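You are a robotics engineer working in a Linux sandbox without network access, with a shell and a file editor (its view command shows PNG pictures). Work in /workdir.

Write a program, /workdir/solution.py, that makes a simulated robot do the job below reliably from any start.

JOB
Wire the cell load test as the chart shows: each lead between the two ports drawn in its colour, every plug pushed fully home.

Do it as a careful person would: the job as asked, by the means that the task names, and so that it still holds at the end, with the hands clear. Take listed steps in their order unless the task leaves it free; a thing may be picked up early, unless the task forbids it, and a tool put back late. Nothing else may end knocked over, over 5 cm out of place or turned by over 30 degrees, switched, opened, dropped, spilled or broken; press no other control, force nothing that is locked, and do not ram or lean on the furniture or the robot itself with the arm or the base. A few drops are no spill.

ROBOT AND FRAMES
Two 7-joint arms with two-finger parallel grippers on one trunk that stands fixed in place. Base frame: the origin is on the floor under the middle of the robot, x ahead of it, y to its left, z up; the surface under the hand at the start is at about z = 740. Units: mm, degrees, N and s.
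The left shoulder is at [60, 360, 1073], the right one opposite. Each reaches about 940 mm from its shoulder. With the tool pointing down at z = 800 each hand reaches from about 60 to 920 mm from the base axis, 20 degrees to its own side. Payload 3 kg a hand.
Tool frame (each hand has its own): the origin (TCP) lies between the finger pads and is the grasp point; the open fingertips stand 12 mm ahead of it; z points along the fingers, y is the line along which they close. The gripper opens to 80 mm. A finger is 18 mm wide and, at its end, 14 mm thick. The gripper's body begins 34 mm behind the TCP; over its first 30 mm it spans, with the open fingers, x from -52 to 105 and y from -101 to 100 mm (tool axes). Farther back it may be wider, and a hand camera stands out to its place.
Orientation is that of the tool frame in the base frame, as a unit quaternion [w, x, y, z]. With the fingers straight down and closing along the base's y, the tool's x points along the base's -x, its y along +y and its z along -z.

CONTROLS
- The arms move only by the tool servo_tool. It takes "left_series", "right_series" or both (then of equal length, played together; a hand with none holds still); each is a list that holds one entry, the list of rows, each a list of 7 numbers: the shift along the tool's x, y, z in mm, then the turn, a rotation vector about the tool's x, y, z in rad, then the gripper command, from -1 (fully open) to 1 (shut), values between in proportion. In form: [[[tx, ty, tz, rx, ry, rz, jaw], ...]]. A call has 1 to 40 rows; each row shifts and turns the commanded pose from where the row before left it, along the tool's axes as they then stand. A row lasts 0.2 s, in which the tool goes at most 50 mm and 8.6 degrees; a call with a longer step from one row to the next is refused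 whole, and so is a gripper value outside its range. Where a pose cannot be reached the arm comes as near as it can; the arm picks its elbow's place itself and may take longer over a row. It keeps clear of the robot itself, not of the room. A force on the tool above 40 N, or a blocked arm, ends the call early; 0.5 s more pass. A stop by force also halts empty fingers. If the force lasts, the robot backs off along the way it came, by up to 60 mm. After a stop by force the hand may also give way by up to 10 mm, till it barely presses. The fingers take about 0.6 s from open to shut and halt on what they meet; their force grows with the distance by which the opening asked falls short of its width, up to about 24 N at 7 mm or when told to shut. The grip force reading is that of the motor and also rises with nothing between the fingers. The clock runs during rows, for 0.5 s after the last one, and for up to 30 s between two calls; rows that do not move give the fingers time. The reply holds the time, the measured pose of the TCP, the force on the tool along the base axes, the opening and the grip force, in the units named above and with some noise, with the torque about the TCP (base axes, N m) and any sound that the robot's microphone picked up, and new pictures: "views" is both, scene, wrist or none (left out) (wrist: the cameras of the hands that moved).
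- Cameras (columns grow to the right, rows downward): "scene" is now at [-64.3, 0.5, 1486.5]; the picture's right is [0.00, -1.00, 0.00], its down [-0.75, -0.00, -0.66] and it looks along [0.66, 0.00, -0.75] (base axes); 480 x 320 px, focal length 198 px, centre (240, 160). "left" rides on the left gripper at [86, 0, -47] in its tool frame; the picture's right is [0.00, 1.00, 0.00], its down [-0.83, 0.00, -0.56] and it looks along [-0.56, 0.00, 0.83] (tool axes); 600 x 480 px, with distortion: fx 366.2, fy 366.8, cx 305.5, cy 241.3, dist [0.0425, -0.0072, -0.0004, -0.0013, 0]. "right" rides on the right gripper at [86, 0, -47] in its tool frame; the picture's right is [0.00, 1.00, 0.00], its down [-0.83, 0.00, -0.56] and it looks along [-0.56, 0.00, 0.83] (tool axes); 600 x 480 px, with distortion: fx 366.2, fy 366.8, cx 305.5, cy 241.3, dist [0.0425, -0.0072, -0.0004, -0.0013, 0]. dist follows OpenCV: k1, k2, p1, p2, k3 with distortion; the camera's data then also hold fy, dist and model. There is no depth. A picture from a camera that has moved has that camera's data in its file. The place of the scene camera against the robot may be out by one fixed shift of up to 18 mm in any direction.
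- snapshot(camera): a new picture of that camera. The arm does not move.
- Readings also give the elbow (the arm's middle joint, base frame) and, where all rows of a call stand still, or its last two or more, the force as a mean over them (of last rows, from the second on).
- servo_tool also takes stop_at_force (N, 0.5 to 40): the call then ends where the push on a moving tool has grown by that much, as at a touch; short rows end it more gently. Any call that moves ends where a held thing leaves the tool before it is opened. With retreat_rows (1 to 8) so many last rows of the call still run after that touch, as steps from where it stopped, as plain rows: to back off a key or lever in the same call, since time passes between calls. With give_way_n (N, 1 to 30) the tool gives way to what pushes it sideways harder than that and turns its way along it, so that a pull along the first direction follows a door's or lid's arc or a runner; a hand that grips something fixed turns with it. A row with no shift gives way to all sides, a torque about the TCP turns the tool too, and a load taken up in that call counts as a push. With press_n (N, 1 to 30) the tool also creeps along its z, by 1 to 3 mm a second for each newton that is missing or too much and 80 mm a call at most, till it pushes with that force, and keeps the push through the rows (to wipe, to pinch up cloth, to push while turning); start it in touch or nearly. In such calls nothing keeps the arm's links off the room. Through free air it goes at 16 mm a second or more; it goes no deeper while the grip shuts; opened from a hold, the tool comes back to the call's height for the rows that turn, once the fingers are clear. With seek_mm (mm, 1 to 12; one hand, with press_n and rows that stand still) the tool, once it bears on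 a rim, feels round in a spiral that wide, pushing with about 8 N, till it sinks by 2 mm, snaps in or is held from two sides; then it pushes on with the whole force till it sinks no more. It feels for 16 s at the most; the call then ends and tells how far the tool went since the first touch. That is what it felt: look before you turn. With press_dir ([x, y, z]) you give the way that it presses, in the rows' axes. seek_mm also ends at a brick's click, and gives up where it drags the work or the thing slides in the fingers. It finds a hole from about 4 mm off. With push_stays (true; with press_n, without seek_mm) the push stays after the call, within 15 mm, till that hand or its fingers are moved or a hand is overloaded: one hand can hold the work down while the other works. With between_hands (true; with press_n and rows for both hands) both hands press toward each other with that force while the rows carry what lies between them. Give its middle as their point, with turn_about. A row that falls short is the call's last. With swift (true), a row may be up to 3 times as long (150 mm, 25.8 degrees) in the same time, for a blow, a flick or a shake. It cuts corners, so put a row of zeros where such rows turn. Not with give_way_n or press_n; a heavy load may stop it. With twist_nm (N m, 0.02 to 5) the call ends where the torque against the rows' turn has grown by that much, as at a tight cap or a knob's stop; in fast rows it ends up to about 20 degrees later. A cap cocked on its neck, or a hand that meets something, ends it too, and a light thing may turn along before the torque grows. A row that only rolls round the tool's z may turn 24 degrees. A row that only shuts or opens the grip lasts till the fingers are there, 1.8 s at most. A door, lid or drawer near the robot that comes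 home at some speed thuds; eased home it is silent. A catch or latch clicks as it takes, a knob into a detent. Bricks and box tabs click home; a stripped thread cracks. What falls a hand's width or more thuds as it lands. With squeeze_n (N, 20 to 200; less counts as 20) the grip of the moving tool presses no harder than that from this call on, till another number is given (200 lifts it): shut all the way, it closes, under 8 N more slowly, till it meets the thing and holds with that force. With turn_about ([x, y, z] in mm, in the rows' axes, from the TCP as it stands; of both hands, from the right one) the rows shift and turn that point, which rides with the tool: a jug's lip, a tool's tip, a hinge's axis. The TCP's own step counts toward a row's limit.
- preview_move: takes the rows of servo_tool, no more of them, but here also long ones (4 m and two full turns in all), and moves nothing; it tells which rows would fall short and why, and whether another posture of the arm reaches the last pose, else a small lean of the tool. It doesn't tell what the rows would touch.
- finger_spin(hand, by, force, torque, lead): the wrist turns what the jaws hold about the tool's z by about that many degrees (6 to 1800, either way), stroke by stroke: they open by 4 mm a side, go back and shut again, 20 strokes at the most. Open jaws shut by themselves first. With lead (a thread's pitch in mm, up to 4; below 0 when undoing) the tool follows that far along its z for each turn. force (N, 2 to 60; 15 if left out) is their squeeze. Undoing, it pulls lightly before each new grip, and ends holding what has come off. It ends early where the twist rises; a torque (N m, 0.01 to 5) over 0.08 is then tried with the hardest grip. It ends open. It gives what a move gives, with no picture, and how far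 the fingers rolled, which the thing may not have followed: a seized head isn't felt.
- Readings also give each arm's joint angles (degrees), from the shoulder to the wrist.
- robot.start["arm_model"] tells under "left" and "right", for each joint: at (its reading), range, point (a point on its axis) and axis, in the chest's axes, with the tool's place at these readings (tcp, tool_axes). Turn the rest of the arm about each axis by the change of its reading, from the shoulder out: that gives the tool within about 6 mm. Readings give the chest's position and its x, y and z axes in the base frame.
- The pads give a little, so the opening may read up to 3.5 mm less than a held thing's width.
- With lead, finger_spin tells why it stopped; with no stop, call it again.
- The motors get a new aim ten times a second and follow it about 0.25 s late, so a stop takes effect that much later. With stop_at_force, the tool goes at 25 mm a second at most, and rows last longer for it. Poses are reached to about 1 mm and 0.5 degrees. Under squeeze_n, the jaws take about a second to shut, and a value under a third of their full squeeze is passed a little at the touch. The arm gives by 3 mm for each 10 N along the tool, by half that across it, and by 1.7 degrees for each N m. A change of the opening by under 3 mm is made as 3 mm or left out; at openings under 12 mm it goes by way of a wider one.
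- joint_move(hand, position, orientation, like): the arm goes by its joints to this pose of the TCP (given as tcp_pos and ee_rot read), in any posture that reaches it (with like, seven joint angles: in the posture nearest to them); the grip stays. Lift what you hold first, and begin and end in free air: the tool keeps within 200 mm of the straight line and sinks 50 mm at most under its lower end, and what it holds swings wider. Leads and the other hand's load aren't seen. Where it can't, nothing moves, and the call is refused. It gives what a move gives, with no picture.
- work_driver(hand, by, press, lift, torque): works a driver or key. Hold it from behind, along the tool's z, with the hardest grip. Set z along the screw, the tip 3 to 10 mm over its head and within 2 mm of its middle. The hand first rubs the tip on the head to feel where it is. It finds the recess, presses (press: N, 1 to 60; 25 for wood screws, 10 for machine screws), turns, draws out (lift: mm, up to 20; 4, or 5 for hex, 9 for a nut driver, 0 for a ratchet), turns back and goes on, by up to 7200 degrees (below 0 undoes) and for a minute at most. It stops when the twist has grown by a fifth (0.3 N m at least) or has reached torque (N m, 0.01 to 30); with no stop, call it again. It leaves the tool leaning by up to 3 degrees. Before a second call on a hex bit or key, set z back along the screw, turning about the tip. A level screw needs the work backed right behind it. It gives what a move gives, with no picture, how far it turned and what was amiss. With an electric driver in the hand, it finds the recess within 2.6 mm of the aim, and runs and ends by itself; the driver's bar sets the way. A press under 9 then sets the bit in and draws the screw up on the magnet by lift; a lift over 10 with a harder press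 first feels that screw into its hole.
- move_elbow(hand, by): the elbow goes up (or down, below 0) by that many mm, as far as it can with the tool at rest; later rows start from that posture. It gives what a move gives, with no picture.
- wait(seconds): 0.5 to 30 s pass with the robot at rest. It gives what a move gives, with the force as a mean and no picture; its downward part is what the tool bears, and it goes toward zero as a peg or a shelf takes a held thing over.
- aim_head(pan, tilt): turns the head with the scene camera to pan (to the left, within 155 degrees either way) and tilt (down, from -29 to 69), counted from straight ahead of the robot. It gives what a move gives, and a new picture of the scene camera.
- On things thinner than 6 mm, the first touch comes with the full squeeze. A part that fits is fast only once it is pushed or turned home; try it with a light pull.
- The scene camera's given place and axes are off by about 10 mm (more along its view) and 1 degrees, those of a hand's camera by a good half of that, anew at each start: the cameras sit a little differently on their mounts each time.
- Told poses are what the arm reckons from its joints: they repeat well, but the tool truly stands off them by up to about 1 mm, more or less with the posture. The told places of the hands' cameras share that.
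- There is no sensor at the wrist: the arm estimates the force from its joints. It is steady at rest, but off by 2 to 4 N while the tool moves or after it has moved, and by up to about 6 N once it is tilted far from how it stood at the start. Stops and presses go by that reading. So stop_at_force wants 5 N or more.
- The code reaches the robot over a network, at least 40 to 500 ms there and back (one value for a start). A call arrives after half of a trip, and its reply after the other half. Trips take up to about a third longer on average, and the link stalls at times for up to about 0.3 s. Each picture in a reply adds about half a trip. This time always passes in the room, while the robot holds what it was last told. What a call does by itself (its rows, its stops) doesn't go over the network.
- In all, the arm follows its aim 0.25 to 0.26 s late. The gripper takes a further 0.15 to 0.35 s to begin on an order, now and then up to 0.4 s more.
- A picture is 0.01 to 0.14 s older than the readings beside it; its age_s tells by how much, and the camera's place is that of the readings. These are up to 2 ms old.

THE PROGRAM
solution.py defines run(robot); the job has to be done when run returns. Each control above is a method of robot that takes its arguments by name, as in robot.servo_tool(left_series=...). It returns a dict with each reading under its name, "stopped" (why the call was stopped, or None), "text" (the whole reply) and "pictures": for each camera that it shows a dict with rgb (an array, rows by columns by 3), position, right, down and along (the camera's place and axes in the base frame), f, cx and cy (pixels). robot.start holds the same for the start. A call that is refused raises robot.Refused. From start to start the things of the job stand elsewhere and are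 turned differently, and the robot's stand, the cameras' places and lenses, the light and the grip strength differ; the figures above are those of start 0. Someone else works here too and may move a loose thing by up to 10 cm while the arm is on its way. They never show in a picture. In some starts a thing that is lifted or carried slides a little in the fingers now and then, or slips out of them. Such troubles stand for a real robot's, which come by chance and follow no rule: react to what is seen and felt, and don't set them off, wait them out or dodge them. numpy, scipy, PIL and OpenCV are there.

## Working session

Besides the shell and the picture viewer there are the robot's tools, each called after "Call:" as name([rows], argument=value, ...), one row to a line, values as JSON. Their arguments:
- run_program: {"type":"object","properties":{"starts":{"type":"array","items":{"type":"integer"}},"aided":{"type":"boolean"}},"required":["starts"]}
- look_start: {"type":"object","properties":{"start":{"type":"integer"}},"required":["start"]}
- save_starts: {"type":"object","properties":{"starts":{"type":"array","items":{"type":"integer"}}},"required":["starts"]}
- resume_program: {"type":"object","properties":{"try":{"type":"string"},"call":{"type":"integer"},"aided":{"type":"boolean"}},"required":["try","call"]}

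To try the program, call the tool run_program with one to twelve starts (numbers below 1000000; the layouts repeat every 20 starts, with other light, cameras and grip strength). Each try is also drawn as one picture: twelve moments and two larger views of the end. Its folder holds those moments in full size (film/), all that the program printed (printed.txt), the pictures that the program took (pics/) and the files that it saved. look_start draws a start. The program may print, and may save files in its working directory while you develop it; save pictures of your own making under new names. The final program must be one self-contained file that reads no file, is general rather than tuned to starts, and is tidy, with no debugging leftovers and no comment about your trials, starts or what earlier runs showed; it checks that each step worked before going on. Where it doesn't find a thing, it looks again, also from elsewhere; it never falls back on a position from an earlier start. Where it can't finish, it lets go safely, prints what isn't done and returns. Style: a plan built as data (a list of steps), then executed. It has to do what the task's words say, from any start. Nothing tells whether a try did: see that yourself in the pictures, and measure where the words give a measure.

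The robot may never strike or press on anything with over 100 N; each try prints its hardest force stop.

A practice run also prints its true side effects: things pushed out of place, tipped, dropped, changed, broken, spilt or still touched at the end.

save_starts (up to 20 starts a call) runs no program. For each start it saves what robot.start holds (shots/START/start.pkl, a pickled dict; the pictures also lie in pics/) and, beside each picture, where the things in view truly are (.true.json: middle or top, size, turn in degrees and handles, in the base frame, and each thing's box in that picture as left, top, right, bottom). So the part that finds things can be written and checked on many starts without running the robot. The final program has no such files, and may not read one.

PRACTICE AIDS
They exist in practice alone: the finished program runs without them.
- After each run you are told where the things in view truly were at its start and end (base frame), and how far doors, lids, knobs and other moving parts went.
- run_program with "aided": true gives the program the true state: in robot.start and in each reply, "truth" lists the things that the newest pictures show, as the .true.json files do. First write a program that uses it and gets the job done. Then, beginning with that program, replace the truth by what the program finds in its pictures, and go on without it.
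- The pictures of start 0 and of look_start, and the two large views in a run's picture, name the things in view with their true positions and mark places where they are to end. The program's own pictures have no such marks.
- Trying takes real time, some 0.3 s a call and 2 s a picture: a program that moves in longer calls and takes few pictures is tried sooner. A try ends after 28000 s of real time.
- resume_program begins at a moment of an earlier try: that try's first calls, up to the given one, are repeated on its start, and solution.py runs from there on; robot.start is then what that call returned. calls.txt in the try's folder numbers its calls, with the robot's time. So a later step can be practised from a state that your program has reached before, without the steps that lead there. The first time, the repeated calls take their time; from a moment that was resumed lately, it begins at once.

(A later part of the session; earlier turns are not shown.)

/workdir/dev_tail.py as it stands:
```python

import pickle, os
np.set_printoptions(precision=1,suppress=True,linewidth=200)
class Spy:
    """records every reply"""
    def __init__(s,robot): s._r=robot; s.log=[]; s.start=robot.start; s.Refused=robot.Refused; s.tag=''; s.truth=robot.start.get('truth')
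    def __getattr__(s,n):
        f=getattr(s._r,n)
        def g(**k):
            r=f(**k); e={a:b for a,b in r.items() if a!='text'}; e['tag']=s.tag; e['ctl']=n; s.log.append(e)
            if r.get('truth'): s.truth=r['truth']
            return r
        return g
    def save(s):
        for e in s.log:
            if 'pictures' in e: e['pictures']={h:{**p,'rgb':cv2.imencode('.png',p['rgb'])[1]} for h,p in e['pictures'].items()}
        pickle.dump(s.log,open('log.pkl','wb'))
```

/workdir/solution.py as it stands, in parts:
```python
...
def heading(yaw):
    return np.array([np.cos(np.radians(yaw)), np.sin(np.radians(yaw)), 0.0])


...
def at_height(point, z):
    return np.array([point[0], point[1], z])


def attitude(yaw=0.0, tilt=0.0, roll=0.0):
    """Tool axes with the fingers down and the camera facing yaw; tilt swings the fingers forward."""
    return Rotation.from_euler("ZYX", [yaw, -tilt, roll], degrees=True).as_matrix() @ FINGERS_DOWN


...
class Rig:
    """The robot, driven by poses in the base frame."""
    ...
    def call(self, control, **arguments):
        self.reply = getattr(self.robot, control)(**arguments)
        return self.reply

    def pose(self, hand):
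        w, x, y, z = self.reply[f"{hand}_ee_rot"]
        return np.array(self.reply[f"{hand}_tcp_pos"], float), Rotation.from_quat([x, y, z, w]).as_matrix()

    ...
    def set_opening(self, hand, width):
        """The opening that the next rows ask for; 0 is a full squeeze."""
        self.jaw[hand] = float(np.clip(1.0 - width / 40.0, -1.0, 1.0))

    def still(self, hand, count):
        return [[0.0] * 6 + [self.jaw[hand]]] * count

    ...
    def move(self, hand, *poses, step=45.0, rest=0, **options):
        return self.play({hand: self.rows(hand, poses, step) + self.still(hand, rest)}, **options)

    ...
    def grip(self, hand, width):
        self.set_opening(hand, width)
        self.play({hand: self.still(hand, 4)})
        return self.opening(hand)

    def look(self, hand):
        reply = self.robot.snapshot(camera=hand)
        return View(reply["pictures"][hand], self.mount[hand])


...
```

View /workdir/view/m.png

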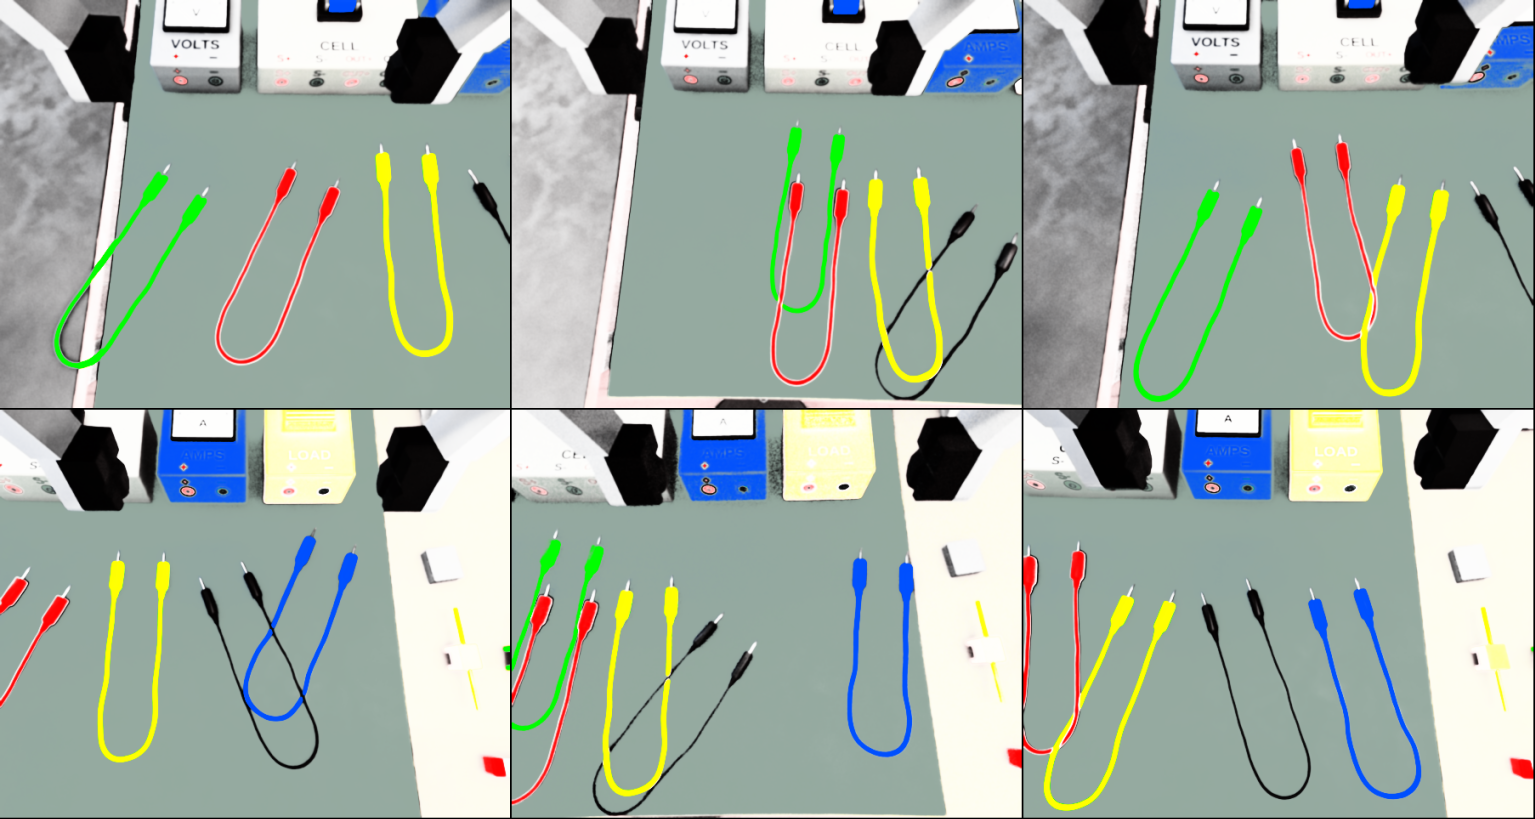

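```bash
cd /workdir; cat > x2.py <<'EOF'
def run(robot):
    robot=Spy(robot); rig=Rig(robot); A=np.array; h='left'
    out=[]
    def F(): return rig.reply.get(h+'_mean force',rig.reply[h+'_contact_force'])
    def plug(): rig.look(h); return [(t['centre'],t['yaw']+90,t['tilt']) for t in robot.truth if t['name']=='red test plug' and t['centre'][2]>750]
    rig.move('right',(A([420,-430,1050.]),attitude()))
    rig.set_opening(h,20)
    for x,y,yaw,tilt in [(700,170,90,0),(680,170,90,0),(650,170,90,0),(700,70,90,0),(680,70,90,0),(700,220,90,0),(700,-80,90,0),(680,-80,90,0),(700,-80,45,0),(710,-80,0,0)]:
        rig.move(h,(A([x,y,830.]),attitude(yaw,tilt)))
        ok=rig.move(h,(A([x,y,751.]),attitude(yaw,tilt)),step=5,stop_at_force=8,rest=0)
        print('down',x,y,yaw,ok,rig.pose(h)[0]); rig.move(h,(A([x,y,830.]),attitude(yaw,tilt)))
    g=A([648,81,746.])-8.5*heading(4)
    rig.set_opening(h,22); rig.move(h,(at_height(g,815),attitude(4))); rig.move(h,(at_height(g,755.5),attitude(4)),step=15,rest=1)
    z0=rig.pose(h)[0][2]; print('grip',rig.grip(h,0),z0)
    rig.move(h,(at_height(g,790),attitude(4)),step=15)
    for dy,dz in [(0,0),(0,-1),(1.2,0),(0,1.5),(0,-2.2),(2.5,0),(-2.5,2.5),(0,-4.5)]:
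        p=A([686,50+dy,z0+20+dz]); rig.move(h,(p,attitude()),step=15); rig.move(h,(p,attitude()),rest=1); t0=rig.reply['time_s']
        a=rig.pose(h)[0]-A([725,50,z0+20]); b=plug()
        ok=rig.move(h,(p+[24,0,0],attitude()),step=4,stop_at_force=12); c=rig.pose(h)[0]-A([725,50,z0+20])
        r=rig.call('servo_tool',left_series=[rig.still(h,4)],press_n=24,press_dir=[-1,0,0],seek_mm=5)
        print(a,b,ok,c,'|',(r['stopped'] or '')[30:60],r.get('heard'),rig.pose(h)[0]-A([725,50,z0+20]),F(),plug(),round(r['time_s']-t0))
        if (dy,dz)==(0,0):
            for i in range(8):
                rig.call('servo_tool',left_series=[[[1.2,0,0,0,0,0,1]]+rig.still(h,2)]); print('   pull',rig.pose(h)[0][0],F(),rig.reply.get('heard'))
        q=rig.pose(h)[0]; rig.move(h,(A([686,q[1],q[2]]),attitude()),step=5); print('   out',rig.reply['stopped'],rig.reply.get('heard'),plug(),rig.pose(h)[0])
    robot.save()
EOF
cat src/*.py dev_tail.py x2.py > solution.py
```

```text
(no output)
```

Call:
run_program(starts=[0], aided=true)

```text
start 0: the program ran to its end; ended at 177 s after 107 calls; force stops 1, the hardest at 40 N; side effects: rig red lead b is still touched; picture: runs/008_start0/film.png
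truly, at the start (base frame, mm): yellow test lead middle [491.0, -36.0, 743.0]; yellow test plug middle [598.0, 27.0, 746.0], turned -72.0 degrees; yellow test plug middle [614.0, -23.0, 746.0], turned -72.0 degrees; blue test lead middle [412.0, -198.0, 743.0]; blue test plug middle [530.0, -154.0, 746.0], turned -84.0 degrees; blue test plug middle [532.0, -207.0, 746.0], turned -76.0 degrees; red test lead middle [526.0, 98.0, 743.0]; red test plug middle [644.0, 133.0, 746.0], turned -86.0 degrees; red test plug middle [648.0, 81.0, 746.0], turned -86.0 degrees; green test lead middle [479.0, 206.0, 743.0]; green test plug middle [585.0, 268.0, 746.0], turned -72.0 degrees; green test plug middle [602.0, 219.0, 746.0], turned -72.0 degrees; black test lead middle [488.0, -168.0, 743.0]; black test plug middle [596.0, -108.0, 746.0], turned -73.0 degrees; black test plug middle [611.0, -158.0, 746.0], turned -73.0 degrees; dipole lid middle [642.0, -355.0, 746.0], turned -82.0 degrees
truly, at the end (base frame, mm): yellow test lead middle [491.0, -36.0, 743.0]; yellow test plug middle [598.0, 27.0, 746.0], turned -71.0 degrees; yellow test plug middle [614.0, -23.0, 746.0], turned -72.0 degrees; blue test lead middle [412.0, -198.0, 743.0]; blue test plug middle [530.0, -154.0, 746.0], turned -84.0 degrees; blue test plug middle [532.0, -207.0, 746.0], turned -76.0 degrees; red test lead middle [558.0, 57.0, 747.0]; red test plug middle [645.0, 135.0, 746.0], turned -74.0 degrees; red test plug middle [693.0, 50.0, 766.0], turned -90.0 degrees; green test lead middle [479.0, 206.0, 743.0]; black test lead middle [488.0, -168.0, 743.0]; black test plug middle [596.0, -108.0, 746.0], turned -73.0 degrees; black test plug middle [611.0, -158.0, 746.0], turned -73.0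 degrees; wiring chart middle [959.0, 31.0, 873.0], turned -92.0 degrees; green director element middle [537.0, -417.0, 753.0], turned -94.0 degrees; black dipole element middle [537.0, -479.0, 757.0], turned -88.0 degrees
3]
down 710 -80 0 False [709.8 -80.2 757.2]
grip 11.0 755.4
[-39.1   0.4   0.1] [([694.0, 51.0, 766.0], 0.0, 91)] False [-19.5  -0.2   0.1] | it sank and bears again, or is snap [-14.    0.1   0.4] [-8.52, 1.29, -1.44] [([718.0, 50.0, 766.0], -1.0, 89)] 10
   pull 711.0 [1.47, 0.01, -2.24] None
   pull 710.9 [4.8, -0.75, -3.19] None
   pull 710.7 [7.46, -1.38, -3.98] None
   pull 709.4 [8.51, -1.98, -5.62] None
   pull 707.8 [10.04, -2.34, -4.6] None
   pull 704.6 [4.96, -0.91, -3.25] None
   pull 703.7 [4.99, -0.97, -2.69] None
   pull 702.0 [3.66, -0.71, -1.84] None
   out None pop [([694.0, 50.0, 767.0], 0.0, 91)] [686.   50.1 776.2]
[-39.    0.   -1.5] [([694.0, 50.0, 765.0], 0.0, 91)] False [-28.4  -0.8  -0.7] | it sank and bears again, or is snap [-14.1  -0.5   0. ] [-9.16, 0.72, 0.67] [([719.0, 50.0, 766.0], 0.0, 90)] 5
   out None pop [([694.0, 50.0, 766.0], 0.0, 91)] [686.   49.9 774.8]
[-38.9   1.8  -0.6] [([694.0, 52.0, 766.0], 0.0, 92)] False [-19.4  -0.3  -0.7] | it sank and bears again, or is snap [-13.9  -1.    0.5] [-8.82, 1.02, -0.94] [([718.0, 50.0, 766.0], 1.0, 89)] 13
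   out None pop [([694.0, 49.0, 767.0], 0.0, 91)] [686.3  48.9 775.7]
[-39.5  -0.2   1.3] [([693.0, 50.0, 768.0], 0.0, 91)] True [-19.    0.   -0.4] | it sank and bears again, or is snap [-13.9   0.1   0.4] [-8.99, 0.82, -2.52] [([718.0, 50.0, 766.0], -1.0, 90)] 10
   out None pop [([694.0, 51.0, 766.0], 0.0, 90)] [686.4  50.4 775.4]
[-39.4  -0.7  -2.4] [([693.0, 50.0, 764.0], 0.0, 91)] False [-31.6   0.1  -2.3] | it sank and bears again, or is snap [-13.6  -0.3  -0.1] [-8.63, 1.04, 0.98] [([718.0, 50.0, 766.0], 0.0, 90)] 6
   out None pop [([694.0, 50.0, 766.0], 0.0, 92)] [686.3  49.8 775.9]
[-38.8   2.4  -0.9] [([693.0, 53.0, 765.0], 0.0, 92)] True [-19.    0.   -0.5] | it sank and bears again, or is None [-17.9  -0.8   0.3] [-7.72, -0.6, -1.18] [([714.0, 50.0, 766.0], 1.0, 89)] 10
   out None None [([693.0, 49.0, 766.0], 0.0, 90)] [686.4  49.  775.6]
[-38.8  -2.7   2.8] [([693.0, 47.0, 769.0], 0.0, 91)] False [-31.5  -3.5   1.3] | it sank and bears again, or is snap [-13.1  -0.4   0. ] [-8.15, 0.86, -0.16] [([718.0, 50.0, 766.0], 0.0, 90)] 7
   out None pop [([693.0, 50.0, 766.0], 0.0, 91)] [686.3  49.1 775.8]
[-38.7   0.2  -5.1] [([693.0, 51.0, 761.0], 0.0, 91)] False [-31.5  -0.6  -4.7] | it sank and bears again, or is snap [-13.2  -0.3   0.2] [-8.08, 1.03, 0.39] [([718.0, 50.0, 766.0], 0.0, 90)] 8
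   out None pop [([693.0, 50.0, 766.0], 0.0, 91)] [686.9  49.6 775.1]
```

```bash
cd /workdir; head -24 runs/008_start0/printed.txt | cut -c1-260
```

```text
down 700 170 90 False [700.1 169.8 786.2]
down 680 170 90 False [679.9 170.2 757.9]
down 650 170 90 False [650.4 169.2 757. ]
down 700 70 90 False [700.6  69.3 786.7]
down 680 70 90 False [680.6  69.8 757.7]
down 700 220 90 False [701.2 220.3 804.4]
down 700 -80 90 False [700.7 -80.3 786.7]
down 680 -80 90 False [681.2 -80.2 763.3]
down 700 -80 45 False [701.1 -80.1 786.3]
down 710 -80 0 False [709.8 -80.2 757.2]
grip 11.0 755.4
[-39.1   0.4   0.1] [([694.0, 51.0, 766.0], 0.0, 91)] False [-19.5  -0.2   0.1] | it sank and bears again, or is snap [-14.    0.1   0.4] [-8.52, 1.29, -1.44] [([718.0, 50.0, 766.0], -1.0, 89)] 10
   pull 711.0 [1.47, 0.01, -2.24] None
   pull 710.9 [4.8, -0.75, -3.19] None
   pull 710.7 [7.46, -1.38, -3.98] None
   pull 709.4 [8.51, -1.98, -5.62] None
   pull 707.8 [10.04, -2.34, -4.6] None
   pull 704.6 [4.96, -0.91, -3.25] None
   pull 703.7 [4.99, -0.97, -2.69] None
   pull 702.0 [3.66, -0.71, -1.84] None
   out None pop [([694.0, 50.0, 767.0], 0.0, 91)] [686.   50.1 776.2]
[-39.    0.   -1.5] [([694.0, 50.0, 765.0], 0.0, 91)] False [-28.4  -0.8  -0.7] | it sank and bears again, or is snap [-14.1  -0.5   0. ] [-9.16, 0.72, 0.67] [([719.0, 50.0, 766.0], 0.0, 90)] 5
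   out None pop [([694.0, 50.0, 766.0], 0.0, 91)] [686.   49.9 774.8]
[-38.9   1.8  -0.6] [([694.0, 52.0, 766.0], 0.0, 92)] False [-19.4  -0.3  -0.7] | it sank and bears again, or is snap [-13.9  -1.    0.5] [-8.82, 1.02, -0.94] [([718.0, 50.0, 766.0], 1.0, 89)] 13
```

```bash
cd /workdir && ls -la . src && cat src/a_base.py src/b_bench.py
```

```text
.:
total 128
drwxr-xr-x  8 agent agent  4096 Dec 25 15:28 .
drwxr-xr-x 22 root  root   4096 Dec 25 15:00 ..
-rw-r--r--  1 agent agent   390 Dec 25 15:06 P0.pkl
-rw-r--r--  1 agent agent   470 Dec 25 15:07 cal0.pkl
-rw-r--r--  1 agent agent  1119 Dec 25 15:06 camx.py
-rw-r--r--  1 agent agent   745 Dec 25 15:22 dev_tail.py
-rw-r--r--  1 agent agent   925 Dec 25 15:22 dl.py
-rw-r--r--  1 agent agent  1677 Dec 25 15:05 lib0.py
-rw-r--r--  1 agent agent   578 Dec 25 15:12 lib1.py
-rw-r--r--  1 agent agent   653 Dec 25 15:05 mont.py
drwxr-xr-x  2 agent agent  4096 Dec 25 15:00 pics
drwxr-xr-x 23 agent agent  4096 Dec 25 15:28 runs
drwxr-xr-x 22 agent agent  4096 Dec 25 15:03 shots
-rw-r--r--  1 agent agent 25082 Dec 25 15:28 solution.py
drwxr-xr-x  2 agent agent  4096 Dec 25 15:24 src
drwxr-xr-x  3 agent agent  4096 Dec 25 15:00 start0
-rw-r--r--  1 agent agent  1509 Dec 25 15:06 t1.py
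-rw-r--r--  1 agent agent  2519 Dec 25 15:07 t2.py
-rw-r--r--  1 agent agent  1160 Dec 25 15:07 t3.py
-rw-r--r--  1 agent agent   429 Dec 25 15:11 t4.py
-rw-r--r--  1 agent agent   812 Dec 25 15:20 t5.py
-rw-r--r--  1 agent agent  1276 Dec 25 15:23 t6.py
-rw-r--r--  1 agent agent  1948 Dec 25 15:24 t7.py
drwxr-xr-x  2 agent agent  4096 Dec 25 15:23 view
-rw-r--r--  1 agent agent  2013 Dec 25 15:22 x1.py
-rw-r--r--  1 agent agent  2090 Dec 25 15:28 x2.py

src:
total 40
drwxr-xr-x 2 agent agent 4096 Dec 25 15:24 .
drwxr-xr-x 8 agent agent 4096 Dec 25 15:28 ..
-rw-r--r-- 1 agent agent 5554 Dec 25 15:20 a_base.py
-rw-r--r-- 1 agent agent 4795 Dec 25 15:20 b_bench.py
-rw-r--r-- 1 agent agent 8520 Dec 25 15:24 c_see.py
-rw-r--r-- 1 agent agent 3378 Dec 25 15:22 e_rig.py
"""Wire the cell load test: every lead between the two sockets that the chart draws in its colour.

Units are mm, degrees and N; places are in the robot's base frame unless said otherwise.
"""
from dataclasses import dataclass

import cv2
import numpy as np
from scipy.optimize import least_squares
from scipy.spatial.transform import Rotation

HANDS = ("left", "right")
COLOURS = ("red", "yellow", "green", "blue", "black")
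UP = np.array([0.0, 0.0, 1.0])

# The bench: sockets counted from the left, red and black by turns.
TABLE_Z = 740.0
SOCKET_Z = TABLE_Z + 26.0
SOCKET_OFFSETS = np.array([0, 40, 116, 156, 196, 236, 312, 352, 428, 468]) - 234.0
SOCKET_NAMES = ("VOLTS +", "VOLTS -", "CELL S+", "CELL S-", "CELL OUT+", "CELL OUT-",
                "AMPS +", "AMPS -", "LOAD +", "LOAD -")
SOCKET_RADIUS = 7.8

# A plug, along its axis from the middle of its body; the pin points forward.
BODY_HALF = 16.0
PIN_END = 33.0
SLEEVE_END = -27.0
BODY_RADIUS = 6.0
CORD_RADIUS = 2.0
LYING_Z = TABLE_Z + BODY_RADIUS

# The robot.
SHOULDER = {"left": np.array([60.0, 360.0, 1073.0]), "right": np.array([60.0, -360.0, 1073.0])}
FINGERTIP = 12.0
FINGERS_DOWN = np.diag([-1.0, 1.0, -1.0])


class Trouble(Exception):
    """A step could not be done."""


# ---------------------------------------------------------------- geometry

def heading(yaw):
    return np.array([np.cos(np.radians(yaw)), np.sin(np.radians(yaw)), 0.0])


def wrap(angle):
    return (angle + 180.0) % 360.0 - 180.0


def unit(vector):
    return vector / np.linalg.norm(vector, axis=-1, keepdims=True)


def at_height(point, z):
    return np.array([point[0], point[1], z])


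def attitude(yaw=0.0, tilt=0.0, roll=0.0):
    """Tool axes with the fingers down and the camera facing yaw; tilt swings the fingers forward."""
    return Rotation.from_euler("ZYX", [yaw, -tilt, roll], degrees=True).as_matrix() @ FINGERS_DOWN


def stretch(hand, position, axes):
    """Distance from shoulder to wrist with the tool at this pose; the straight arm spans 719."""
    flange = np.asarray(position) - 207.0 * axes[:, 2] - SHOULDER[hand]
    along = flange @ axes[:, 2]
    across = np.linalg.norm(flange - along * axes[:, 2])
    return float(np.hypot(along, across - 88.0))


class View:
    """A picture with its camera, corrected by the measured error of the camera's mount."""

    def __init__(self, picture, mount=np.zeros(6)):
        self.picture = picture
        self.rgb = np.ascontiguousarray(picture["rgb"])
        u, _, vt = np.linalg.svd(np.array([picture[k] for k in ("right", "down", "along")]).T)
        told = u @ vt
        self.position = np.array(picture["position"], float) + told @ mount[:3]
        self.axes = told @ Rotation.from_rotvec(mount[3:], degrees=True).as_matrix()
        self.matrix = np.array([[picture["f"], 0.0, picture["cx"]],
                                [0.0, picture.get("fy", picture["f"]), picture["cy"]],
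                                [0.0, 0.0, 1.0]])
        self.distortion = np.array(picture.get("dist", np.zeros(5)), float)

    def project(self, points):
        """Pixels of points; those behind or far beside the camera land far outside the picture."""
        local = (np.asarray(points, float) - self.position) @ self.axes
        depth = np.maximum(local[..., 2], 1e-3)
        x, y = (np.clip(local[..., i] / depth, -1.6, 1.6) for i in (0, 1))
        k1, k2, p1, p2, k3 = self.distortion
        r2 = x * x + y * y
        gain = 1 + r2 * (k1 + r2 * (k2 + r2 * k3))
        bent = np.stack([x * gain + 2 * p1 * x * y + p2 * (r2 + 2 * x * x),
                         y * gain + 2 * p2 * x * y + p1 * (r2 + 2 * y * y)], -1)
        return bent * self.matrix.diagonal()[:2] + self.matrix[:2, 2]

    def rays(self, pixels):
        flat = cv2.undistortPoints(np.asarray(pixels, float).reshape(-1, 1, 2),
                                   self.matrix, self.distortion).reshape(-1, 2)
        return unit(np.c_[flat, np.ones(len(flat))] @ self.axes.T)

    def shows(self, points, margin=1.0):
        pixels = self.project(points)
        size = np.array(self.rgb.shape[1::-1]) - 1
        return np.all((pixels >= margin) & (pixels <= size - margin), axis=-1)

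    def sample(self, points, image=None):
        """The picture (or an image of its size) at the pixels of an array of points."""
        image = self.rgb.astype(np.float32) if image is None else image
        pixels = self.project(points).astype(np.float32)
        grid = pixels.reshape(-1, pixels.shape[-2], 2)
        values = cv2.remap(image, grid, None, cv2.INTER_LINEAR, borderMode=cv2.BORDER_REPLICATE)
        return values.reshape(pixels.shape[:-1] + image.shape[2:])


@dataclass
class Bench:
    """The row of sockets: its middle, and the direction in which plugs go in."""
    middle: np.ndarray
    yaw: float

    @property
    def inward(self):
        return heading(self.yaw)

    @property
    def leftward(self):
        return heading(self.yaw + 90.0)

    @property
    def sockets(self):
        return self.middle - SOCKET_OFFSETS[:, None] * self.leftward

    def place(self, out, left, z):
        """The point that far out from the panels and that far left of the row's middle."""
        out, left, z = (np.asarray(v, float)[..., None] for v in (out, left, z))
        return at_height(self.middle, 0.0) - out * self.inward + left * self.leftward + z * UP

    def out(self, points):
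        return (self.middle - np.asarray(points)) @ self.inward

    def left(self, points):
        return (np.asarray(points) - self.middle) @ self.leftward


# ---------------------------------------------------------------- seeing the instruments

def log_colour(rgb):
    return np.log(np.asarray(rgb, np.float32) + 8.0)


def find_bench(view):
    """The pose of the socket row that fits a picture from above best, and how well it fits."""
    cell = 2.0
    xs, ys = np.arange(450.0, 1000.0, cell), np.arange(-750.0, 750.0, cell)
    grid = np.stack(np.meshgrid(xs, ys, [SOCKET_Z], indexing="ij"), -1)[:, :, 0]
    colour = cv2.GaussianBlur(log_colour(view.sample(grid)), (0, 0), 1.3)
    seen = view.shows(grid, 12)

    def stands_out(value):
        return np.minimum(value - np.roll(value, 8, 1), value - np.roll(value, -8, 1)) * seen

    # Red sockets lack green, black ones lack every colour; both against the panel to each side.
    red = np.minimum(stands_out(colour[..., 0] - colour[..., 1]), stands_out(-colour[..., 1]))
    black = np.minimum(stands_out(-colour[..., 1]), stands_out(-colour[..., 0]) + 0.15)
    marks = [cv2.dilate(np.clip(m / 0.3, -0.3, 1.0), np.ones((3, 3))) for m in (red, black)]
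    best = (-1.0, None)
    for yaw in np.arange(-24.0, 24.1, 1.0):
        total = np.zeros(seen.shape, np.float32)
        for index, offset in enumerate(SOCKET_OFFSETS):
            shift = np.rint(offset * heading(yaw + 90.0)[:2] / cell).astype(int)
            total += np.roll(marks[index % 2], shift, (0, 1))
        total = cv2.GaussianBlur(total, (0, 0), 0.8)
        peak = np.unravel_index(total.argmax(), total.shape)
        if total[peak] > best[0]:
            best = (float(total[peak]), Bench(grid[peak].copy(), float(yaw)))
    return best[1], best[0]


def find_socket(view, bench, guess, reach):
    """The middle of the socket disc within reach of a guess on the panels' plane, or None."""
    angles = np.linspace(0, 2 * np.pi, 40, endpoint=False)
    spokes = np.cos(angles)[:, None] * bench.leftward + np.sin(angles)[:, None] * UP
    image = cv2.GaussianBlur(log_colour(view.rgb), (0, 0), 0.7)
    steps = np.arange(-reach, reach + 0.1, 1.0)
    tries = (guess + steps[:, None, None] * bench.leftward + steps[None, :, None] * UP).reshape(-1, 1, 3)
    inner, outer = (view.sample(tries + r * spokes, image) for r in (6.0, 9.6))
    contrast = np.linalg.norm(inner - outer, axis=-1)
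    centre = tries[np.percentile(contrast, 20, axis=1).argmax(), 0]

    radii = np.arange(5.2, 10.5, 0.2)
    design = np.c_[np.cos(angles), np.sin(angles), np.ones(len(angles))]
    smooth = cv2.GaussianBlur(view.rgb.astype(np.float32), (0, 0), 0.7)
    for _ in range(3):
        points = centre + spokes[:, None] * radii[:, None]
        if not view.shows(points).all():
            return None
        edge = np.linalg.norm(np.gradient(view.sample(points, smooth), axis=1), axis=2)
        edge = np.maximum(edge - 0.6 * edge.max(1, keepdims=True), 1e-6)
        rim = edge @ radii / edge.sum(1)
        weight = np.ones(len(angles))
        for _ in range(6):
            fit = np.linalg.lstsq(design * weight[:, None], rim * weight, rcond=None)[0]
            error = rim - design @ fit
            weight = 1 / np.sqrt(1 + (error / 0.2) ** 2)
        centre = centre + fit[0] * bench.leftward + fit[1] * UP
    round_enough = np.mean(np.abs(error) < 0.35) > 0.8 and abs(fit[2] - SOCKET_RADIUS) < 0.9
    return centre if round_enough else None


def sight_sockets(view, bench, reach):
    """Pixels of the free sockets that the view shows well, by their number."""
    found = {}
    for index, socket in enumerate(bench.sockets):
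        ray = socket - view.position
        if view.shows(socket, 10) and np.linalg.norm(ray) < 330 and unit(ray) @ bench.inward > 0.45:
            centre = find_socket(view, bench, socket, reach)
            if centre is not None:
                found[index] = view.project(centre)
    return found


def fit_mount(pictures, bench):
    """A hand camera's mount error and the row's pose as that hand sees it, and the misfit in px."""
    mount = np.zeros(6)
    for reach in (14, 4):
        sightings = [sight_sockets(View(picture, mount), bench, reach) for picture in pictures]
        if sum(len(found) >= 2 for found in sightings) < 5:
            raise Trouble("too few sockets seen to calibrate the camera")

        def misfit(x):
            sockets = Bench(x[6:9], x[9]).sockets
            errors = [(View(picture, x[:6]).project(sockets[list(found)]) - list(found.values())).ravel()
                      for picture, found in zip(pictures, sightings) if found]
            return np.concatenate(errors + [x[:3] / 12.0, x[3:6] / 1.5])

        fit = least_squares(misfit, np.r_[mount, bench.middle, bench.yaw], loss="soft_l1", f_scale=0.7)
        mount, bench = fit.x[:6], Bench(fit.x[6:9], float(fit.x[9]))
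    return mount, bench, float(np.median(np.abs(fit.fun[:-6])))
```

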